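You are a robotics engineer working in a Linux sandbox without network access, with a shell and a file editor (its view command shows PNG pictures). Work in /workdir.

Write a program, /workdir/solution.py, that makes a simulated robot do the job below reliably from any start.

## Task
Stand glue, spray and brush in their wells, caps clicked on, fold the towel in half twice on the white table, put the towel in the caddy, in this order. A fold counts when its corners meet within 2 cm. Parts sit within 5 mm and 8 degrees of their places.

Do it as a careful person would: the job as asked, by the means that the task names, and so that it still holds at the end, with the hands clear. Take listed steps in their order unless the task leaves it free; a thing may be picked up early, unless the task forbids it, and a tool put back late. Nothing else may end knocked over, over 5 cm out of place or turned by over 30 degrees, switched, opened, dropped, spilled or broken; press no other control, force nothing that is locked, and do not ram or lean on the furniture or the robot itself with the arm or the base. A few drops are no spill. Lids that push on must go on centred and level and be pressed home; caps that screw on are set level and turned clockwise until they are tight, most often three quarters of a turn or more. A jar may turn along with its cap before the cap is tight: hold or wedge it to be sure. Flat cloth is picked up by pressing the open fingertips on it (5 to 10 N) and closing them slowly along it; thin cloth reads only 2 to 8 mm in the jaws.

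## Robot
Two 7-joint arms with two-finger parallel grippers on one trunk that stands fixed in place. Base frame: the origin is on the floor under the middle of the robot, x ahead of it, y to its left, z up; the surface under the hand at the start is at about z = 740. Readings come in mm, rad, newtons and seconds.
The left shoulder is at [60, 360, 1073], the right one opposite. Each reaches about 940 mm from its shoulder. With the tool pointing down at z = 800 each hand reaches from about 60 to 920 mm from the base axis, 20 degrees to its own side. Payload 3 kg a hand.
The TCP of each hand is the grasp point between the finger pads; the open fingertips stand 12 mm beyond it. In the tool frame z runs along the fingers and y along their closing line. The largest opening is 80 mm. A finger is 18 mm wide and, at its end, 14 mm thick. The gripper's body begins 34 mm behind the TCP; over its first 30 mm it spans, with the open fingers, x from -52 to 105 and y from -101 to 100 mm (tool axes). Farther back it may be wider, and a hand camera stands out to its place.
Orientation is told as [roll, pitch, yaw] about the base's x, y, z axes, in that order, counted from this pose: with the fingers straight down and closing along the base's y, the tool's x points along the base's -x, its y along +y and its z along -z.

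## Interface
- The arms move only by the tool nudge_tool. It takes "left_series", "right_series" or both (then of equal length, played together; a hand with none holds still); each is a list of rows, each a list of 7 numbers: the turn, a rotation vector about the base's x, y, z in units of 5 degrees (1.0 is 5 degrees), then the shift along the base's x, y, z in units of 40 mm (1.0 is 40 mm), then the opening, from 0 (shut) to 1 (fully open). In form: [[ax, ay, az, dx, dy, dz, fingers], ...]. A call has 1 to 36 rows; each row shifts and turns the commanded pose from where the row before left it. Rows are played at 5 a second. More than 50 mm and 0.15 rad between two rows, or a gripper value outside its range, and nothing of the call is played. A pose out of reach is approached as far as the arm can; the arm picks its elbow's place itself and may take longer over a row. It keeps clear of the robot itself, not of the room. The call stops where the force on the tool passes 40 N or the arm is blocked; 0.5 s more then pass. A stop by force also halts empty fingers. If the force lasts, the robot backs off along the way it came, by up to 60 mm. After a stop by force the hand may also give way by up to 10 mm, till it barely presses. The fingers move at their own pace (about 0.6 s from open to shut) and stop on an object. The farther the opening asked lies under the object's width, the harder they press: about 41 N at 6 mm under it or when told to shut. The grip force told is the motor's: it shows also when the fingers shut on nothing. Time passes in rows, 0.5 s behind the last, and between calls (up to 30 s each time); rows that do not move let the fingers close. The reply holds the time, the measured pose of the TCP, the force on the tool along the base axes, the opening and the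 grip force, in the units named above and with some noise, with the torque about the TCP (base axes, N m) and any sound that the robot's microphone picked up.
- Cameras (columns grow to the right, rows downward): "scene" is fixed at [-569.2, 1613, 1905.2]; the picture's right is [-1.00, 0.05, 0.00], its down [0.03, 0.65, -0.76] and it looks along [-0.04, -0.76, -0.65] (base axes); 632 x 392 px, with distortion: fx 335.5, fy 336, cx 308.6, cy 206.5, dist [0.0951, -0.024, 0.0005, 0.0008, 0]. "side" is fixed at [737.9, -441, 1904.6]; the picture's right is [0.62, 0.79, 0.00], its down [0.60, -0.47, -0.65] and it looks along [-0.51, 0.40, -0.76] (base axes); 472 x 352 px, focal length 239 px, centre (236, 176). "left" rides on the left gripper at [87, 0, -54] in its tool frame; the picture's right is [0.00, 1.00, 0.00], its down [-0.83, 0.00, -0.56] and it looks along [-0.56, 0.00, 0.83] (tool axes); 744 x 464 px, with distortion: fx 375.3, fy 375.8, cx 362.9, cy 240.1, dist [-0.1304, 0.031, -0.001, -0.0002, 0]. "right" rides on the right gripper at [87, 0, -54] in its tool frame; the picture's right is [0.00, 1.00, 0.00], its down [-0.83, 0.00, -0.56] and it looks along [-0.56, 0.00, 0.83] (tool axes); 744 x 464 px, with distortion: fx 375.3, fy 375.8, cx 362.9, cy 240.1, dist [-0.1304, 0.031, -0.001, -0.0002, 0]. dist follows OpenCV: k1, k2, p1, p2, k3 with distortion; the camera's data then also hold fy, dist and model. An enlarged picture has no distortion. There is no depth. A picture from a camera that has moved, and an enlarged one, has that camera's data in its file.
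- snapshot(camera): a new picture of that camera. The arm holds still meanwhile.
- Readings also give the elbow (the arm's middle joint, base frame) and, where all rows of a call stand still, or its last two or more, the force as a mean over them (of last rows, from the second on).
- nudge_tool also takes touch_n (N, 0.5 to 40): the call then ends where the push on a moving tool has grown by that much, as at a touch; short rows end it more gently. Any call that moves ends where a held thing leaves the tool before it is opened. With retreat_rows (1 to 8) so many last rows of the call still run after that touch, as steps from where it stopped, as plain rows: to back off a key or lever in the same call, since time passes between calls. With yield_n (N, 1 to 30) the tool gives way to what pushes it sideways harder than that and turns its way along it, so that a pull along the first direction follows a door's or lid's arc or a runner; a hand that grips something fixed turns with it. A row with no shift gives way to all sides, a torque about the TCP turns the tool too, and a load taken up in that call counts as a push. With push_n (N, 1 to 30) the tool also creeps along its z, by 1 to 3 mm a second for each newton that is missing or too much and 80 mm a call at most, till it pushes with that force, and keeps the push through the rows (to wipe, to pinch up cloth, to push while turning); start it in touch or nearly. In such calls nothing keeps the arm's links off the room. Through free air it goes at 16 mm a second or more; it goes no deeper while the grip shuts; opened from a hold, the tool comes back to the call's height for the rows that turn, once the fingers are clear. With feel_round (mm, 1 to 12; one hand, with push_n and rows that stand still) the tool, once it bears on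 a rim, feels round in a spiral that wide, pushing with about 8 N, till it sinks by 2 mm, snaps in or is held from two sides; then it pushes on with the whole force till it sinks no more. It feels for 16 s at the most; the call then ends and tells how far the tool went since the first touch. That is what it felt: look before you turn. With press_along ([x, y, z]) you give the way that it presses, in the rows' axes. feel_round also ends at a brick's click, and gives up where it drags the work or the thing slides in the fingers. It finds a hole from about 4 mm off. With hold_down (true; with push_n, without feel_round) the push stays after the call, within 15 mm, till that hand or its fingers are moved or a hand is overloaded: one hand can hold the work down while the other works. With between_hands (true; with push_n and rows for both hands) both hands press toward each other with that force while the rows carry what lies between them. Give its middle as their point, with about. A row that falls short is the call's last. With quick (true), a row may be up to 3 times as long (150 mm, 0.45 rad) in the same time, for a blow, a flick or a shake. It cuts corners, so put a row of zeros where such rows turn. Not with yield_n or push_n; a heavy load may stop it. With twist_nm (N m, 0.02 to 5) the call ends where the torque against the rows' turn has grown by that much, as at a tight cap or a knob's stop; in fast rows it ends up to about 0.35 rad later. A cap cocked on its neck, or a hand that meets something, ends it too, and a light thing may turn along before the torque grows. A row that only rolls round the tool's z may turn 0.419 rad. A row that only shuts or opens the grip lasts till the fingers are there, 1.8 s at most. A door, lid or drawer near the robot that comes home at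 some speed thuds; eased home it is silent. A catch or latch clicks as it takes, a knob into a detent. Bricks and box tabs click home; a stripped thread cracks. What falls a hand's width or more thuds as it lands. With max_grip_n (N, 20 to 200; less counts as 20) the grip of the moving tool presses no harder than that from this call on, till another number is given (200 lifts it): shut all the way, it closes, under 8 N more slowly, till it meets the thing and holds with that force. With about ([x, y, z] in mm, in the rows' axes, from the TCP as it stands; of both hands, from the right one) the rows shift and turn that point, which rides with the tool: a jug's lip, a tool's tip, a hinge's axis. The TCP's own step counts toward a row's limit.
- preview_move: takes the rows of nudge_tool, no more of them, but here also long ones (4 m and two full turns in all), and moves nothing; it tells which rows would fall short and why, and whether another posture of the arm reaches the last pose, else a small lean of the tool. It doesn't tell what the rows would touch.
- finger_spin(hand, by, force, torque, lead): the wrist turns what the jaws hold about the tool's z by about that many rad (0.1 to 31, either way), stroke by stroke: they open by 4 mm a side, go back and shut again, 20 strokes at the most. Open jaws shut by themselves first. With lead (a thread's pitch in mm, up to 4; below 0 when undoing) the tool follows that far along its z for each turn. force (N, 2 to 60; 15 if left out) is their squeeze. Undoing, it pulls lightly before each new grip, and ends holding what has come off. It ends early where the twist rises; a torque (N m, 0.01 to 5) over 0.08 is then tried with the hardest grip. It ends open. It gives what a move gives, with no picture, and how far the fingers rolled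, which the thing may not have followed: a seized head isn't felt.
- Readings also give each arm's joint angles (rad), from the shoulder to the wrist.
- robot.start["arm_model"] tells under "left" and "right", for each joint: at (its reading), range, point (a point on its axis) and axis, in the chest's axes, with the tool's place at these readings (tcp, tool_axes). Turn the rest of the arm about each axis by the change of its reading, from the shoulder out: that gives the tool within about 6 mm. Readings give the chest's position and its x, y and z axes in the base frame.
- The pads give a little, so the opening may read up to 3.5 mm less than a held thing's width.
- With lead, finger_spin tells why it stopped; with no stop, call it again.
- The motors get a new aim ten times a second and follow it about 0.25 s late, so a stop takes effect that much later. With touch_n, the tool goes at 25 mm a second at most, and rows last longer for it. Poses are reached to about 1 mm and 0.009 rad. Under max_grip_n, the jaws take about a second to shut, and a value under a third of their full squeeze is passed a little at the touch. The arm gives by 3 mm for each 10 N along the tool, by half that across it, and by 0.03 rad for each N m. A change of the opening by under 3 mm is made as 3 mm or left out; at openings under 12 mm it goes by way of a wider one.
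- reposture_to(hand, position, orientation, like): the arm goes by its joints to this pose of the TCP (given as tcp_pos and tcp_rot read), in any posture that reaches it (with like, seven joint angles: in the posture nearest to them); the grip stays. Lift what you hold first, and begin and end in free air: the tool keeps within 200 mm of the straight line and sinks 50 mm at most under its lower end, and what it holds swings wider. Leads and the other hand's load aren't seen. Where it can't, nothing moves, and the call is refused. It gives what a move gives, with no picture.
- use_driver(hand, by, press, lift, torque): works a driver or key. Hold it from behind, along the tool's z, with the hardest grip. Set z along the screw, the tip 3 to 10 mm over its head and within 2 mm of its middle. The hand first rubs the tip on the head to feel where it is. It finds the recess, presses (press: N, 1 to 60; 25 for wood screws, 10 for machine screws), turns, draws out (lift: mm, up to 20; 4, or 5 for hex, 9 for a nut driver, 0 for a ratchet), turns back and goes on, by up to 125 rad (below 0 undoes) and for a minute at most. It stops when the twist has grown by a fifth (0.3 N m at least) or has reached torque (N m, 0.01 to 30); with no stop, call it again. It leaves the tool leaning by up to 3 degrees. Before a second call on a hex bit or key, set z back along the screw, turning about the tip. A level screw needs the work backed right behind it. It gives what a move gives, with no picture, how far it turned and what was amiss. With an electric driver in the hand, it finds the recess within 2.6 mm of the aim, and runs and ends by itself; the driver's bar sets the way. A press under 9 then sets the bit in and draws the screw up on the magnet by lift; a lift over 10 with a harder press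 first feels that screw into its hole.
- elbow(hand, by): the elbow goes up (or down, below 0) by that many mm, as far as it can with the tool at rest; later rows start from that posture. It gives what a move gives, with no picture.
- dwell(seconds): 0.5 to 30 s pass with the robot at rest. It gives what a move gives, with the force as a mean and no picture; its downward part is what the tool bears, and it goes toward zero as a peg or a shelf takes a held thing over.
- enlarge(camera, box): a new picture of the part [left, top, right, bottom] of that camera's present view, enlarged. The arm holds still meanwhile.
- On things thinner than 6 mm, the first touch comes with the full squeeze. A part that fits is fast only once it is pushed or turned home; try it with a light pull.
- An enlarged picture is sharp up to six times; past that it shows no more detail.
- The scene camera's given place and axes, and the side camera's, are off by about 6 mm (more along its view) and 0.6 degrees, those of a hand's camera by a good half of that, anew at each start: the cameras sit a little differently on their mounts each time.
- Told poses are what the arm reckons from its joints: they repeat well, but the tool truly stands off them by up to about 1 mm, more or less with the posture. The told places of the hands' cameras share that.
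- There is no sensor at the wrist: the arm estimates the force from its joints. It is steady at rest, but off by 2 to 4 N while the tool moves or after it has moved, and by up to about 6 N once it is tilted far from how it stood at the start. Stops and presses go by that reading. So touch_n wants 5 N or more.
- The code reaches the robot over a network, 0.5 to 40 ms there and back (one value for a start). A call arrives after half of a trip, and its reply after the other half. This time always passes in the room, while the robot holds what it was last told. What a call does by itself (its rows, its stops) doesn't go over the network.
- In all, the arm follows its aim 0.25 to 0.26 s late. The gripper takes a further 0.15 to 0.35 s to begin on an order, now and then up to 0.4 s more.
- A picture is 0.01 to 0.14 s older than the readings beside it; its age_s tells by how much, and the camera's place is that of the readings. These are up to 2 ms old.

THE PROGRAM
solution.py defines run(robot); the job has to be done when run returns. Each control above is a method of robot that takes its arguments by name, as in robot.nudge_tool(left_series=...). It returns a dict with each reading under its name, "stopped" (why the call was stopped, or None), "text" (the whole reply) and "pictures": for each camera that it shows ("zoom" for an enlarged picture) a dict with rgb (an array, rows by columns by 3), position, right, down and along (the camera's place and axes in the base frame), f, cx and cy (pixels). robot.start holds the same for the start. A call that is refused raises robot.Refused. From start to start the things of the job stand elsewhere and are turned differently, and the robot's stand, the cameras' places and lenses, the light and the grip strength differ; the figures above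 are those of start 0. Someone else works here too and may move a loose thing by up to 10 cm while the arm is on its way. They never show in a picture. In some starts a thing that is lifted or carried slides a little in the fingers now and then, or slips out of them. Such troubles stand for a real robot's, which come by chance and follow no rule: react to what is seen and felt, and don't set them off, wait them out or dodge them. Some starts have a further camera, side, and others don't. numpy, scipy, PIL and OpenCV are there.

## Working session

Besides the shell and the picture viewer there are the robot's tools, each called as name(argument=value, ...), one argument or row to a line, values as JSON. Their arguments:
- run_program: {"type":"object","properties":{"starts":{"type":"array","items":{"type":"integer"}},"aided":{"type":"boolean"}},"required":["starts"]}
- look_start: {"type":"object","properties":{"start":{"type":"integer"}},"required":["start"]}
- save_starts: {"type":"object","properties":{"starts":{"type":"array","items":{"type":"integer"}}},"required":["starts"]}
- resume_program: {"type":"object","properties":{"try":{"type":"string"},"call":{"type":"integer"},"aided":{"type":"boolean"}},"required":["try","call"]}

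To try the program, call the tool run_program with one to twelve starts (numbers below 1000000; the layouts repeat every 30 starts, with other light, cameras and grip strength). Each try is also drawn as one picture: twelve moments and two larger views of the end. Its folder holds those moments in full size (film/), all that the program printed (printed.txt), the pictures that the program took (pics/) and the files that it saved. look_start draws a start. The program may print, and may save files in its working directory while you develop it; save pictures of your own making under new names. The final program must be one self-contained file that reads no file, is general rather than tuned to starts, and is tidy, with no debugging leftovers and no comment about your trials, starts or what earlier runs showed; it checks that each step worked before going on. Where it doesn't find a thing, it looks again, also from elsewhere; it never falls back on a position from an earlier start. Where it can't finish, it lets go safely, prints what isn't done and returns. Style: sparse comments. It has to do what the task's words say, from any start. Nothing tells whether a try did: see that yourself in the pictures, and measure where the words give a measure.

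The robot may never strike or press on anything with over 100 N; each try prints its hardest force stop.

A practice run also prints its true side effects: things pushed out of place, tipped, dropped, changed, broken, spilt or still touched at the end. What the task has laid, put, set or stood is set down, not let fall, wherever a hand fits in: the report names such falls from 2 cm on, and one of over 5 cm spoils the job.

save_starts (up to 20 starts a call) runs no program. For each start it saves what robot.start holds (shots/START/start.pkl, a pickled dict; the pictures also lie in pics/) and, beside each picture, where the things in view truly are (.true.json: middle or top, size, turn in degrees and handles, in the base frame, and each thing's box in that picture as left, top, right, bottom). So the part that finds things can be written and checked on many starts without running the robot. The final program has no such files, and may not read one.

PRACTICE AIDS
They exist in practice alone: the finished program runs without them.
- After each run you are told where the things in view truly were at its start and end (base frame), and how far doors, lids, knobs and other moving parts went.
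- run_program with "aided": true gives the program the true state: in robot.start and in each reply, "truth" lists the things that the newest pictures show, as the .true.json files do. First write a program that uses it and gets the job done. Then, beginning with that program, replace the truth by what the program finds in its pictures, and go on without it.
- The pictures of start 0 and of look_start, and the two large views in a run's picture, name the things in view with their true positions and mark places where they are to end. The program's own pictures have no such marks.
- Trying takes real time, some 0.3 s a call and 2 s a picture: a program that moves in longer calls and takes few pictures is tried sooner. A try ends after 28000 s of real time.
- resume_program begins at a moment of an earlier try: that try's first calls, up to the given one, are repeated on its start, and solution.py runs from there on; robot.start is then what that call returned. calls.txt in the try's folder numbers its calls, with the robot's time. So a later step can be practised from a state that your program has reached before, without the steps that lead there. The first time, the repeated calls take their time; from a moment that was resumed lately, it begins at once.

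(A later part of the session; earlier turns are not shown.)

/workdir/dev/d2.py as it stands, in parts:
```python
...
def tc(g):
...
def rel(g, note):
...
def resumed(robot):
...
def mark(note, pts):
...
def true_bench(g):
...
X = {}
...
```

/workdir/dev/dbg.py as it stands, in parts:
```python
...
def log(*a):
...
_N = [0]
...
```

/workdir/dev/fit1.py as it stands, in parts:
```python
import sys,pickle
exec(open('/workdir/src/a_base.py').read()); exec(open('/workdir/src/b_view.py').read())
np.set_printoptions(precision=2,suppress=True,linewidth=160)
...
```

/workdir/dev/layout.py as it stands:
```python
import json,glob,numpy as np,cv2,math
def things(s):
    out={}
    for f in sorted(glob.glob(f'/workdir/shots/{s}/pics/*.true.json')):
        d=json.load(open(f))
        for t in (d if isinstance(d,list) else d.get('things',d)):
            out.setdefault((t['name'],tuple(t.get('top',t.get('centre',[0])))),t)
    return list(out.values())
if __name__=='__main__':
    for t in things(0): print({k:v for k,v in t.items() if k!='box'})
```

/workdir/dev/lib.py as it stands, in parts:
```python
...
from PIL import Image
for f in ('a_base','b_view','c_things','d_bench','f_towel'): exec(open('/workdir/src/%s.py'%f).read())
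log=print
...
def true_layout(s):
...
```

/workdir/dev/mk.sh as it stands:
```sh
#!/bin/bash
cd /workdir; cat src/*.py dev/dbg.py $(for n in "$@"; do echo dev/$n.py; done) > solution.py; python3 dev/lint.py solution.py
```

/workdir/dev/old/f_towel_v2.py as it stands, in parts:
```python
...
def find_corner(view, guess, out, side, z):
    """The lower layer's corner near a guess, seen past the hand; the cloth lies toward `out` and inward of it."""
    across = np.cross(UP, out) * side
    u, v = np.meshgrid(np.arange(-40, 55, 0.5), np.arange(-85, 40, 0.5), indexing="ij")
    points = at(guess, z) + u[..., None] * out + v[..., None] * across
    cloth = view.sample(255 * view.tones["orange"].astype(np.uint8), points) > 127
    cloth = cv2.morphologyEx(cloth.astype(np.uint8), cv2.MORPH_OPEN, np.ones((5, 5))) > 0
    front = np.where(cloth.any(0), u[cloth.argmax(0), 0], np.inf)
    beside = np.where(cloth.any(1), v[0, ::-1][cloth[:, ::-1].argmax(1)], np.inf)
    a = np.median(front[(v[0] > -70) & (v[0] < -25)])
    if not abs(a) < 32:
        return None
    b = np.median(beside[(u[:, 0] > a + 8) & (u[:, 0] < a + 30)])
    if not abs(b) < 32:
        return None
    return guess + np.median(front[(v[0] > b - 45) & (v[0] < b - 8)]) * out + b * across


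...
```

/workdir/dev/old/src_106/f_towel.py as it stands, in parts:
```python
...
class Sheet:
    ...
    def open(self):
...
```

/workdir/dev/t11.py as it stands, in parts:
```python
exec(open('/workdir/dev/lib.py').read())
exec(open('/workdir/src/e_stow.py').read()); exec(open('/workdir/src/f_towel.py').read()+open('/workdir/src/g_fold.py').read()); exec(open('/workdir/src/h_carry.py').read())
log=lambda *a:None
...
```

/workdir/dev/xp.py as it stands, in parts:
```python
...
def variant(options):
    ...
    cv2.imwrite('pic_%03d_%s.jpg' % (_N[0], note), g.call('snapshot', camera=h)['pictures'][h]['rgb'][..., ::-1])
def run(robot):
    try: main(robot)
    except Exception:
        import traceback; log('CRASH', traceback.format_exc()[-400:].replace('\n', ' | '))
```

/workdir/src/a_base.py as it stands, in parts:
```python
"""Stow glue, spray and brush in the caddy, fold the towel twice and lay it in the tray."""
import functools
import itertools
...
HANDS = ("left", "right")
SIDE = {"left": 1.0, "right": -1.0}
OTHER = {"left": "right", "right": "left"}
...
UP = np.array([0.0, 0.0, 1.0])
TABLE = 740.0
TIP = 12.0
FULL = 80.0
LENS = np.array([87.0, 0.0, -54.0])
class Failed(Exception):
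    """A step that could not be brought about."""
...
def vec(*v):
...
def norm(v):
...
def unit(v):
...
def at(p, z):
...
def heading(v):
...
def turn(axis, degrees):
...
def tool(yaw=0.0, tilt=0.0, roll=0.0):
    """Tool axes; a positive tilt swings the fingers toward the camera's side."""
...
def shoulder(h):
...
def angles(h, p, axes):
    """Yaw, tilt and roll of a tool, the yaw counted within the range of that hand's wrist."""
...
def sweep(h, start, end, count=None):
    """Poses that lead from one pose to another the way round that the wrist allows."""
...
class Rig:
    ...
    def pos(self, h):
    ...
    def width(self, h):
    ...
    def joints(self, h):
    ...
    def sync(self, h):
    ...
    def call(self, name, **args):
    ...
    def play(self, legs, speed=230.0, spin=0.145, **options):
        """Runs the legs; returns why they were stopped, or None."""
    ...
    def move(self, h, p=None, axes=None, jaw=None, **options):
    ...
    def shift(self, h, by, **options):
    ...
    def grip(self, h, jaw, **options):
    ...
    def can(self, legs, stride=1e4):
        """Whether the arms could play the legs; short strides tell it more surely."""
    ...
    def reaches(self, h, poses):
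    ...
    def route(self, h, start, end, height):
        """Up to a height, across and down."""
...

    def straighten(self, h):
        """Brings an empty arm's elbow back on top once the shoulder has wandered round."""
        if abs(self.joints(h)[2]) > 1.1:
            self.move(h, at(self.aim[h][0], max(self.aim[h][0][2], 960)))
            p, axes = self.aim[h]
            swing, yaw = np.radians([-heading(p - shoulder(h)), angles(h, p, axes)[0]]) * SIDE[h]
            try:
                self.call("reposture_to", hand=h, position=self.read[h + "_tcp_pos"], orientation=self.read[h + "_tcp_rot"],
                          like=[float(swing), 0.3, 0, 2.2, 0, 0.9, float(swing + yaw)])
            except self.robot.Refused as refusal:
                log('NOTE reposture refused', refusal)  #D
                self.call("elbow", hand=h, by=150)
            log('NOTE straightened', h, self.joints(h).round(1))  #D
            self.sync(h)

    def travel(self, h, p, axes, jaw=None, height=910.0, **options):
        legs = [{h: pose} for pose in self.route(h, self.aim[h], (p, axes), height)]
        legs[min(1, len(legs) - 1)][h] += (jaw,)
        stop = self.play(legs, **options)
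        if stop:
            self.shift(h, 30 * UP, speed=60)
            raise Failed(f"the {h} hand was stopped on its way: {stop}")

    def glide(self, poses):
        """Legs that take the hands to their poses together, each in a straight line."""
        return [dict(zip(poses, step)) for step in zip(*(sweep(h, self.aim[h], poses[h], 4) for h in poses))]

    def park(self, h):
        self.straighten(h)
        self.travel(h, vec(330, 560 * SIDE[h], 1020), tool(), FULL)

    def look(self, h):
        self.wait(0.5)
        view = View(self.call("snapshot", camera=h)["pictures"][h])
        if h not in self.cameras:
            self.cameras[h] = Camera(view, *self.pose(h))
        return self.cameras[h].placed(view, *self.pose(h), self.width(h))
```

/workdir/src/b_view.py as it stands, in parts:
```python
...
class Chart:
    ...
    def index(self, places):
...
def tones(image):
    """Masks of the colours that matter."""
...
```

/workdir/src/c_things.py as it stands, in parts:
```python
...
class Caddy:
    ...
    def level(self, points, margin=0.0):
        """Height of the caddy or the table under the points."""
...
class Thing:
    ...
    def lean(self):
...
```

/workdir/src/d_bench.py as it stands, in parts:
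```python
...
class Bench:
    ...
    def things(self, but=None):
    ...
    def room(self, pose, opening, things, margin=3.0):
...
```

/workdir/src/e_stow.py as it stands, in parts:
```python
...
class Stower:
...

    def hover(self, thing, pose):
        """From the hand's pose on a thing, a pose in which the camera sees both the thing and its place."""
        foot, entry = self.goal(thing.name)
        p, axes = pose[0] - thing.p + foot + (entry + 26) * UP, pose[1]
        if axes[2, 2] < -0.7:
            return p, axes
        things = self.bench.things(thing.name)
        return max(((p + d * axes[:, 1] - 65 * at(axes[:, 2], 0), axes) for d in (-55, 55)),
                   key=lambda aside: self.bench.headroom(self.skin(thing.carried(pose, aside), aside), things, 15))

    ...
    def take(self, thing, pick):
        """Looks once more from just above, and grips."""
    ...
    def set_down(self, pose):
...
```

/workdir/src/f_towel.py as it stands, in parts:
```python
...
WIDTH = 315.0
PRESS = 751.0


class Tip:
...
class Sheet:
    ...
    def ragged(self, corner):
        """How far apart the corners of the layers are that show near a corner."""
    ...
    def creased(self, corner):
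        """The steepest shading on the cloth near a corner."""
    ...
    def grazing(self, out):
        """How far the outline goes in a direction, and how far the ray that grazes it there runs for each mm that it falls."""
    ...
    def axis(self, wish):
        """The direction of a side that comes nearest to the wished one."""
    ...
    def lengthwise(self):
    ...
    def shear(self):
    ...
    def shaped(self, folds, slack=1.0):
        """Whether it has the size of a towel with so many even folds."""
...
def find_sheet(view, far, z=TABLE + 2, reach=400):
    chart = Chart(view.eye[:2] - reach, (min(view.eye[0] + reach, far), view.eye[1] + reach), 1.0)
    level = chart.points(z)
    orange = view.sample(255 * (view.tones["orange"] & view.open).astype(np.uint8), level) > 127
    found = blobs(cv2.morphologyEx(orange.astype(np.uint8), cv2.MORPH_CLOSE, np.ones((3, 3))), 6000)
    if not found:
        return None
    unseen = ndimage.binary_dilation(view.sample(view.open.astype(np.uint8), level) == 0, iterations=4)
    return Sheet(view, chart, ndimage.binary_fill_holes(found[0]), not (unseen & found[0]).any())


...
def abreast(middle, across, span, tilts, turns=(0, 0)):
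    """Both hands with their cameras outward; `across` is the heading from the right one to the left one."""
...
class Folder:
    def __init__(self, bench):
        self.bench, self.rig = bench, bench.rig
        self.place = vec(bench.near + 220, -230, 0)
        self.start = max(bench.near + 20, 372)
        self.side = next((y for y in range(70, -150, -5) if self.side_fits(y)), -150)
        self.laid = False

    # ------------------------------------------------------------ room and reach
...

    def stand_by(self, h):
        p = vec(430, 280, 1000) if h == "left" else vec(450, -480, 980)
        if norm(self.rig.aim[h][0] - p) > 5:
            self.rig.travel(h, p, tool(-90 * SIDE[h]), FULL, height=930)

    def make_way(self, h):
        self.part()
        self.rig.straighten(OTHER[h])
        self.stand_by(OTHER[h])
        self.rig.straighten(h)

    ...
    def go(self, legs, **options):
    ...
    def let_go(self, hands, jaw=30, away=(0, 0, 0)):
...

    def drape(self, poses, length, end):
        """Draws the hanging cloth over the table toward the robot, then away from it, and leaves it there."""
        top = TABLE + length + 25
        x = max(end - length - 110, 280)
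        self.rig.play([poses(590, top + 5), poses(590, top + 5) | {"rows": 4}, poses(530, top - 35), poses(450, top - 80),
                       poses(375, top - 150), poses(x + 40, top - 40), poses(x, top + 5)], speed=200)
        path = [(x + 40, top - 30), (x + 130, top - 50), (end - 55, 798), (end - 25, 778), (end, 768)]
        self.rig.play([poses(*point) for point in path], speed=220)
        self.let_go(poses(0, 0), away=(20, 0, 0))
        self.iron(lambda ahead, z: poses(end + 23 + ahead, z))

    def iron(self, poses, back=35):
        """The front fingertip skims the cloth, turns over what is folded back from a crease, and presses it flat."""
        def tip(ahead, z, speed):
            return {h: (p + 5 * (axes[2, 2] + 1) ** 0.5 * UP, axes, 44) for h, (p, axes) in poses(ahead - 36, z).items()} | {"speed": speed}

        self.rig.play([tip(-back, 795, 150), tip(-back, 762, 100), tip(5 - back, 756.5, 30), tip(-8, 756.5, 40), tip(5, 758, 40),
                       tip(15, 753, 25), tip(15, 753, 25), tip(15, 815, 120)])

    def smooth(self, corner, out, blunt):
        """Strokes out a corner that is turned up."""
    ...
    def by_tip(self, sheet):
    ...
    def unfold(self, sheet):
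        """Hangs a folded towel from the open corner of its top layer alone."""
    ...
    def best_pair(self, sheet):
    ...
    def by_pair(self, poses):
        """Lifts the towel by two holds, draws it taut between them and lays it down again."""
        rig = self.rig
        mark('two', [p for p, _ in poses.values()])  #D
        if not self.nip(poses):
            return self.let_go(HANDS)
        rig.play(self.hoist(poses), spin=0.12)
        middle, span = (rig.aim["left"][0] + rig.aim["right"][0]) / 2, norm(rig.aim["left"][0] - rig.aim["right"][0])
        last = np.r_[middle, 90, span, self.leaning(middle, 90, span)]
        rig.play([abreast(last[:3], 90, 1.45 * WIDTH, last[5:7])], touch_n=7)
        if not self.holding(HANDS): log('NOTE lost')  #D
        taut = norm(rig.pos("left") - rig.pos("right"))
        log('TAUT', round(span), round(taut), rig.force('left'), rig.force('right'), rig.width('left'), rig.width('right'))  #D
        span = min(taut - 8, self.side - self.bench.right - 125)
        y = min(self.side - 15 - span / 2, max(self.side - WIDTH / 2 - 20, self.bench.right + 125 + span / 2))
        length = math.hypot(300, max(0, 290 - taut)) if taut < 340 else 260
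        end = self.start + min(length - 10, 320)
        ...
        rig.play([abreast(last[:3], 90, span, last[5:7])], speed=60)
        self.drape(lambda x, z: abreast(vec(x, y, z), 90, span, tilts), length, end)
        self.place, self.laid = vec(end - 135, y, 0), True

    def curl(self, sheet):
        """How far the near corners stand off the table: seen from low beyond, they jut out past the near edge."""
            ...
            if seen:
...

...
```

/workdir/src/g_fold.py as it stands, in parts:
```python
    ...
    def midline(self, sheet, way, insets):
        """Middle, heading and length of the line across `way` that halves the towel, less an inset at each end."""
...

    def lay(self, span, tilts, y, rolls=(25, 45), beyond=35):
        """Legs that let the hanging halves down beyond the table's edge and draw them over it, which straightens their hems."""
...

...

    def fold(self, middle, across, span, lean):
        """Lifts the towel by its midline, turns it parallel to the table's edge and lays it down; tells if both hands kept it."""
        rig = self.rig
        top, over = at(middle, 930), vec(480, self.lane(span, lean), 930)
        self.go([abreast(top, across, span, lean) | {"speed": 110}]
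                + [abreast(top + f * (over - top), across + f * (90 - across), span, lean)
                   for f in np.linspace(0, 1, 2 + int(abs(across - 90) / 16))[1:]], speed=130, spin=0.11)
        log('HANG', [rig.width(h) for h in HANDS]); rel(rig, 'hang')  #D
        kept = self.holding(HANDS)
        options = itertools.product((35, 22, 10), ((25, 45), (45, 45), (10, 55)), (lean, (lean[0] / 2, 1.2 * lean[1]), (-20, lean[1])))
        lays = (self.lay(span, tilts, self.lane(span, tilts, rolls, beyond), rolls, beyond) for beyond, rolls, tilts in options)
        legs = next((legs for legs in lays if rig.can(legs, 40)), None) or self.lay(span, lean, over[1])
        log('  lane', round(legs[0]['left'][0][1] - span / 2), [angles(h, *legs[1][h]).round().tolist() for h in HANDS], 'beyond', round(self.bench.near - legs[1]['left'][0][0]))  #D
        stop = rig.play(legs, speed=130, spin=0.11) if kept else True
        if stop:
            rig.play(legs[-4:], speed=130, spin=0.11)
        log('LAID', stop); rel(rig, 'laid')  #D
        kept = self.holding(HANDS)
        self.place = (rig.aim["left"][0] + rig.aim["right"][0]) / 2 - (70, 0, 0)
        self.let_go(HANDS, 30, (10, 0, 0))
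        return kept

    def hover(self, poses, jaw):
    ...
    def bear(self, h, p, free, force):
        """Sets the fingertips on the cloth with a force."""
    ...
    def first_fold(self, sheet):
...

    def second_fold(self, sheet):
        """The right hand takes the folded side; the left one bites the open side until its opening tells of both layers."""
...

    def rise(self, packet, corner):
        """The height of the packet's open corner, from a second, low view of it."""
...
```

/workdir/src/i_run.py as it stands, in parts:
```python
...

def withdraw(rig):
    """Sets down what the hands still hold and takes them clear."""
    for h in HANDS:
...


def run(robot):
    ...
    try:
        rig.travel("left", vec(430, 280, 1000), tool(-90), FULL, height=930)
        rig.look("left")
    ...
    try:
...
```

```bash
cd /workdir && cp -r src dev/old/src_116 && python3 - <<'EOF'
import re
def sub(f,a,b,n=1):
    s=open(f).read(); assert a in s,(f,a); open(f,'w').write(s.replace(a,b,n))
def between(f,a,z,b):
    s=open(f).read(); i=s.index(a); j=s.index(z,i) if z else len(s); open(f,'w').write(s[:i]+b+s[j:])
A,F,G='src/a_base.py','src/f_towel.py','src/g_fold.py'
between(A,'    def straighten(self, h):','    def glide(','''    def straighten(self, h):
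        """Brings an empty arm's elbow back on top once the shoulder has wandered round."""
        for attempt in range(2):
            if abs(self.joints(h)[2]) < 1.1:
                return
            if attempt:
                self.stand_by(h)
            self.move(h, at(self.aim[h][0], max(self.aim[h][0][2], 960)))
            p, axes = self.aim[h]
            swing, yaw = np.radians([-heading(p - shoulder(h)), angles(h, p, axes)[0]]) * SIDE[h]
            with contextlib.suppress(self.robot.Refused):
                self.call("reposture_to", hand=h, position=self.read[h + "_tcp_pos"], orientation=self.read[h + "_tcp_rot"],
                          like=[float(swing), 0.3, 0, 2.2, 0, 0.9, float(swing + yaw)])
            log('NOTE straightened', h, attempt, self.joints(h).round(1))  #D
            self.sync(h)

    def travel(self, h, p, axes, jaw=None, height=910.0, **options):
        for _ in range(3):
            legs = [{h: pose} for pose in self.route(h, self.aim[h], (p, axes), height)]
            legs[min(1, len(legs) - 1)][h] += (jaw,)
            stop = self.play(legs, **options)
            if not stop:
                return
            if stop != "out of reach" or not self.separate():
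                break
        self.shift(h, 30 * UP, speed=60)
        raise Failed(f"the {h} hand was stopped on its way: {stop}")

    def separate(self):
        """Draws raised hands apart if the arms may be in each other's way; tells if it did."""
        close = self.pos("left")[1] - self.pos("right")[1] < 300
        raised = [h for h in HANDS if close and self.pos(h)[2] > 880]
        log('NOTE separate', raised)  #D
        for h in raised:
            self.shift(h, (0, 60 * SIDE[h], 0))
        return bool(raised)

    def stand_by(self, h):
        p = vec(430, 280, 1000) if h == "left" else vec(450, -480, 980)
        if norm(self.aim[h][0] - p) > 5:
            self.travel(h, p, tool(-90 * SIDE[h]), FULL, height=930)

''')
sub(A,'import functools','import contextlib\nimport functools')
between(F,'    def stand_by(self, h):','    def make_way','')
sub(F,'self.stand_by(OTHER[h])','self.rig.stand_by(OTHER[h])')
sub(F,'255 * (view.tones["orange"] & view.open).astype(np.uint8)','255 * view.tones["orange"].astype(np.uint8)')
sub('src/i_run.py','rig.travel("left", vec(430, 280, 1000), tool(-90), FULL, height=930)','rig.stand_by("left")')
EOF
grep -n "stand_by\|straighten" src/*.py | grep -v "def "
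```

```text
src/a_base.py:242:                self.stand_by(h)
src/a_base.py:249:            log('NOTE straightened', h, attempt, self.joints(h).round(1))  #D
src/a_base.py:283:        self.straighten(h)
src/f_towel.py:198:        self.rig.straighten(OTHER[h])
src/f_towel.py:199:        self.rig.stand_by(OTHER[h])
src/f_towel.py:200:        self.rig.straighten(h)
src/g_fold.py:12:        """Legs that let the hanging halves down beyond the table's edge and draw them over it, which straightens their hems."""
src/i_run.py:22:        rig.stand_by("left")
```

```bash
cd /workdir && for s in 40 42 44 45 46 49 50 51 52 53 54 55 56 57 58 59 60 61 62 63 64 65; do d=$(ls -d runs/11[356]_start$s | head -1); echo -n "$s: "; grep -m1 -B0 "^LAID" -B6 $d/log.txt | grep -m1 lane | sed 's/\[\[.*\]\]//'| tr '\n' ' '; python3 - <<EOF
exec(open('/workdir/dev/lib.py').read())
print(round(true_layout($s%30).near))
EOF
done 2>&1 | tail -30
```

```text
40:   lane -69  beyond 35 248
42:   lane -192  beyond 35 298
44:   lane -140  beyond 35 248
45:   lane -217  beyond 35 248
46:   lane -211  beyond 35 248
49:   lane -121  beyond 35 248
50:   lane -150  beyond 35 248
51:   lane -239  beyond 35 248
52:   lane -90  beyond 35 248
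53:   lane -108  beyond 35 248
54:   lane -229  beyond 35 248
55:   lane -171  beyond 35 248
56:   lane -161  beyond 35 348
57:   lane -231  beyond 35 248
58:   lane -181  beyond 35 298
59:   lane -250  beyond 35 248
60:   lane -171  beyond 35 248
61:   lane -182  beyond 35 248
62:   lane -271  beyond 35 248
63:   lane -259  beyond 35 248
64:   lane -282  beyond 35 248
65:   lane -69  beyond 35 298
```

```bash
cd /workdir && cat > dev/ed.py <<'EOF'
def sub(f,a,b,n=1):
    s=open(f).read(); assert a in s,(f,a); open(f,'w').write(s.replace(a,b,n))
def between(f,a,z,b):
    s=open(f).read(); i=s.index(a); j=s.index(z,i) if z else len(s); open(f,'w').write(s[:i]+b+s[j:])
A,B,C,D,E,F,G,H,I=['/workdir/src/%s.py'%n for n in 'a_base b_view c_things d_bench e_stow f_towel g_fold h_carry i_run'.split()]
EOF
python3 - <<'EOF'
exec(open('dev/ed.py').read())
between(F,'    def drape(','    def iron(','''    def lay(self, span, tilts, y, top, end, rolls, beyond):
        edge, low = self.bench.near, max(815, top - 190)
        path = [(min(edge + 140, self.rig.aim["right"][0][0]), top, 0.5), *[(edge - beyond, top, 1)] * 4, (edge - beyond, top - 105, 1),
                (edge + 110, low, 1), (edge + 150, max(810, low - 30), 0.9), (end - 62, 795, 0.45), (end - 22, 772, 0.2), (end, 762, 0)]
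        return [{h: (p, turn((0, 1, 0), part * roll) @ axes)
                 for roll, (h, (p, axes)) in zip(rolls, abreast(vec(x, y, z), 90, span, tilts).items())} for x, z, part in path]

    def lane_fits(self, legs):
        """Whether the left hand, and the cloth's side beside it, pass the caddy."""
        poses = [leg["left"] for leg in legs]
        between = [pose for a, b in zip(poses, poses[1:]) for pose in sweep("left", a, b, 3)]
        side = np.linspace(at(poses[1][0], PRESS), at(poses[-1][0], PRESS), 14) + (20, 18, 0)
        return (self.bench.caddy.level(side, 18).max() == TABLE
                and all(self.bench.room(pose, 30, self.bench.things(), 12) > 5 for pose in between))

    def over_edge(self, span, lean, y, top, end):
        """Ways to let the hanging cloth down beyond the table's edge and draw it over that, which keeps its hems straight."""
        for beyond, rolls, tilts in itertools.product((35, 22, 10), ((25, 45), (45, 45), (10, 55)),
                                                      (lean, (lean[0] / 2, 1.2 * lean[1]), (-20, lean[1]))):
            lanes = [self.lay(span, tilts, lane, top, end, rolls, beyond) for lane in np.arange(max(y, -399), -400, -10)]
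            yield next(filter(self.lane_fits, lanes), lanes[-1])

    def drape(self, poses, length, end, ways=()):
        """Draws the hanging cloth over the table toward the robot, then away from it, and leaves it there."""
        rig, top = self.rig, TABLE + length + 25
        x = max(end - length - 110, 280)
        rig.play([poses(590, top + 5), poses(590, top + 5) | {"rows": 4}, poses(530, top - 35), poses(450, top - 80),
                  poses(375, top - 150), poses(x + 40, top - 40), poses(x, top + 5)], speed=200)
        path = [(x + 40, top - 30), (x + 130, top - 50), (end - 55, 798), (end - 25, 778), (end, 768)]
        legs = next((legs for legs in ways if self.holding(HANDS) and rig.can(legs, 40)), None)
        log('DRAPE', 'edge' if legs else 'plain')  #D
        if not legs or rig.play(legs, speed=160, spin=0.11):
            rig.play([poses(*point) for point in path], speed=220)
        laid = {h: (p + (3, 0, 0), axes) for h, (p, axes) in rig.aim.items() if h in poses(0, 0)}
        self.let_go(laid, away=(20, 0, 0))
        self.iron(lambda ahead, z: {h: (at(p + (20 + ahead, 0, 0), z), axes) for h, (p, axes) in laid.items()})

''')
sub(F,'''        self.drape(lambda x, z: abreast(vec(x, y, z), 90, span, tilts), length, end)
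''','''        ways = itertools.islice(self.over_edge(span, tilts, y, 1070, end), 9 * (abs(taut - 285) < 15))
        self.drape(lambda x, z: abreast(vec(x, y, z), 90, span, tilts), length, end, ways)
''')
between(F,'    def curl(self, sheet):',None,'''    def rise(self, sheet, corners, back, height, tilt):
        """How high the highest of some corners stands, from a second, low view across the towel."""
        target, way = np.mean(corners, 0), sheet.axis(vec(1, 0, 0))
        out = unit(target - sheet.middle)
        axes = tool(heading(out), tilt)
        pose = at(target - back * out, TABLE + height) - axes @ LENS, axes
        if self.rig.reaches("right", self.rig.route("right", self.rig.aim["right"], pose, 900)):
            self.rig.travel("right", *pose, 0, height=900)
            seen = find_sheet(self.rig.look("right"), self.bench.far, reach=520)
            self.rig.grip("right", FULL)
            if seen:
                diagonals = [unit(sum(np.sign((p - sheet.middle) @ side) * side for side in (way, np.cross(UP, way)))) for p in corners]
                log('RISE', [round(2 + np.divide(*(seen.grazing(d) - sheet.grazing(d))), 1) for d in diagonals], [I(p[:2]) for p in corners])  #D
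                return 2 + max(np.divide(*(seen.grazing(d) - sheet.grazing(d))) for d in diagonals)
        log('NOTE no rise view')  #D
        return 0.0

    def curl(self, sheet):
        """How high the near corners stand, which will end on the outside of the folds."""
        way = sheet.axis(vec(1, 0, 0))
        corners = sorted(sheet.box, key=lambda p: p @ way)[:2]
        return self.rise(sheet, corners, min(390, 775 - np.mean(corners, 0)[0]), 280, 0)

    def slack(self):
        """The longer the work lasts, the less is asked of it."""
        return (self.rig.read["time"] - self.began) / 300

    def spread(self, sheet):
        """Works on the towel until it lies flat and open, with its near corners lying down."""
        stroked, flaws = False, 0
        while self.slack() < PATIENCE:
            flat, blunt = sheet.shaped(0), sheet.blunt()
            cornered = flat and blunt.max() < 15 + self.slack()
            if cornered and abs(sheet.shear()) < 11 + flaws and self.curl(sheet) < 7 + flaws:
                return sheet
            flaws += cornered
            stroked = flat and not (cornered or stroked)
            if stroked:
                for corner, short in zip(sheet.box[blunt >= 15], blunt[blunt >= 15]):
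                    self.smooth(corner, unit(corner - sheet.middle), short)
            elif poses := self.best_pair(sheet):
                self.by_pair(poses)
            else:
                self.by_tip(sheet)
            sheet = self.look()
        raise Failed("the towel could not be spread out")
''')
sub(F,'PRESS = 751.0\n','PRESS = 751.0\nPATIENCE = 9.0\n')
sub(F,'        self.laid = False\n','        self.laid, self.began = False, self.rig.read["time"]\n')
between(G,'    def lay(self','    def hover(','''    def fold(self, middle, across, span, lean):
        """Lifts the towel by its midline, turns it parallel to the table's edge and lays it down; tells if both hands kept it."""
        rig = self.rig
        lane = span, lean, 70 - span / 2, 930, max(self.bench.near + 240, 550)
        top, over = at(middle, 930), vec(480, next(self.over_edge(*lane))[0]["left"][0][1] - span / 2, 930)
        self.go([abreast(top, across, span, lean) | {"speed": 110}]
                + [abreast(top + f * (over - top), across + f * (90 - across), span, lean)
                   for f in np.linspace(0, 1, 2 + int(abs(across - 90) / 16))[1:]], speed=130, spin=0.11)
        log('HANG', [rig.width(h) for h in HANDS]); rel(rig, 'hang')  #D
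        kept = self.holding(HANDS)
        legs = next((legs for legs in self.over_edge(*lane) if rig.can(legs, 40)), None) or next(self.over_edge(*lane))
        log('  lane', round(legs[0]['left'][0][1] - span / 2), [angles(h, *legs[1][h]).round().tolist() for h in HANDS], 'beyond', round(self.bench.near - legs[1]['left'][0][0]))  #D
        stop = rig.play(legs, speed=130, spin=0.11) if kept else True
        if stop:
            rig.play(legs[-4:], speed=130, spin=0.11)
        log('LAID', stop); rel(rig, 'laid')  #D
        kept = self.holding(HANDS)
        self.place = (rig.aim["left"][0] + rig.aim["right"][0]) / 2 - (70, 0, 0)
        self.let_go(HANDS, 30, (10, 0, 0))
        return kept

''')
between(G,'    def second_fold(',None,'''    def bite(self, middle, across, span, choosy):
        """Pinches up both ends of the strip's midline; lets go again unless the left jaws tell of both layers."""
        rig, jaw = self.rig, X.get('jaw', 44)
        poses = abreast(at(middle, PRESS + 3), across, span, LEAN)
        mark('fold2', [p for p, _ in poses.values()]); c = tc(self.rig)  #D
        marks = self.hover(poses, jaw)
        self.bear("right", *marks["right"], 11)
        rig.grip("right", 0, max_grip_n=20)
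        down = {"right": rig.aim["right"]}
        rig.shift("right", 18 * UP, speed=40)
        self.bear("left", *marks["left"], 12)
        rig.grip("left", 0, max_grip_n=20)
        take(rig, c, 'left')  #D
        down["left"] = rig.aim["left"]
        rig.play([abreast(at(middle, 775), across, span, LEAN)], speed=60)
        take(rig, c, 'up')  #D
        if self.holding(HANDS) and (3.45 < rig.width("left") < 4.7 or not choosy):
            return True
        rig.play([down], speed=40)
        self.let_go(HANDS, jaw)
        take(rig, c, 'back')  #D
        return False

    def second_fold(self, sheet):
        for attempt in range(5):
            middle, across, span = self.midline(sheet, sheet.lengthwise(), (38, 12))
            if self.bite(middle, across, span, attempt < 4):
                kept = self.fold(middle, across, span, LEAN)
                rel(self.rig, 'PACKET')  #D
                return kept
            sheet = self.look(420)
            log('AGAIN', sheet.shaped(1), sheet.sides.round(), sheet.blunt().round())  #D
            if not sheet.shaped(1):
                break
        return False

    def even(self, packet):
        """Whether the layers end together at the packet's open corner, and lie down there."""
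        corner, slack = min(packet.box, key=lambda p: p @ vec(1, -1, 0)), self.slack()
        log('EVEN', packet.sides.round(1), round(packet.ragged(corner)), round(100 * packet.creased(corner), 1), 'slack', round(slack, 1))  #D
        return (packet.sides.sum() < 325.5 + slack / 2 and packet.ragged(corner) < 9 + slack
                and packet.creased(corner) < 0.031 + slack / 800 and self.rise(packet, [corner], 330, 145, -12) < 13 + slack)

    def attempt(self):
        """Spreads the towel and folds it twice; tells if that came out even, and opens it again if not."""
        sheet = self.spread(self.look())
        log('FLAT at call', _N[0], self.rig.read['time'])  #D
        folds, kept = 1, self.first_fold(sheet)
        sheet = self.look(420)
        log('FOLDED 1 at call', _N[0], kept, sheet.shaped(1), sheet.sides.round(), round(sheet.area, 3), sheet.blunt().round())  #D
        if kept and sheet.shaped(1) and self.curl(sheet) < X.get('gate', 11) + self.slack():
            folds, kept = 2, self.second_fold(sheet)
            sheet = self.look(420)
            log('FOLDED 2 at call', _N[0], kept, sheet.shaped(2), sheet.sides.round(), round(sheet.area, 3), sheet.blunt().round())  #D
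            if kept and sheet.shaped(2) and self.even(sheet):
                return True
        if X.get('once'): return True  #D
        if sheet.shaped(1, 4) or sheet.shaped(2, 4):
            self.unfold(sheet)
        return False

    def run(self):
        mishaps = 0
        while self.slack() < PATIENCE:
            try:
                if self.attempt():
                    return
            except Failed as trouble:
                log('NOTE mishap', trouble)  #D
                mishaps += 1
                if mishaps > 3:
                    raise
                self.rig.set_down()
        raise Failed("the towel could not be folded evenly")
''')
sub(G,'        folds, kept = 1, self.first_fold(sheet)','        kept = self.first_fold(sheet)')
sub(G,'            folds, kept = 2, self.second_fold(sheet)','            kept = self.second_fold(sheet)')
sub(F,'PATIENCE = 9.0\n','PATIENCE = 9.0\nLEAN = (-19, -19)\n')
between(I,'def withdraw(rig):','def run(','')
sub(I,'        withdraw(rig)\n','        rig.set_down()\n        for h in HANDS:\n            rig.park(h)\n')
sub(A,'    def park(self, h):','''    def set_down(self):
        """Sets down what the hands still hold and takes them up."""
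        for h in HANDS:
            self.sync(h)
        holding = [h for h in HANDS if self.jaw[h] < 1 and self.width(h) > 0.8]
        if holding:
            drop = min(self.aim[h][0][2] for h in holding) - TABLE - TIP
            self.play([{h: (self.aim[h][0] - drop * UP,) for h in holding}], touch_n=7)
            self.play([{h: (None, None, self.width(h) + 20) for h in holding}])
        self.play([{h: (at(p, max(p[2], 910)),) for h, (p, _) in self.aim.items()}], speed=100)

    def park(self, h):''')
EOF
cat > dev/e60.py <<'EOF'
def main(robot):
    g, b = resumed(robot); f = Folder(b)
    b.loose = true_bench(g).loose; b.done = set()
    X['jaw'] = variant([44, 41]); X['once'] = 1; X['gate'] = 99
    g.stand_by("left")
    look = f.look
    def limited(*a):
        if g.read['time'] > 300 and not X.get('strip'): raise Failed('late')
        if g.read['time'] > 480: raise Failed('late')
        return look(*a)
    f.look = limited
    ff = f.first_fold
    def first(s):
        X['strip'] = 1; return ff(s)
    f.first_fold = first
    f.attempt()
EOF
echo 0 > dev/counter; bash dev/mk.sh d2 xp e60
```

```text
NO ATTR held setter 1010
NO ATTR f seek 2317
```

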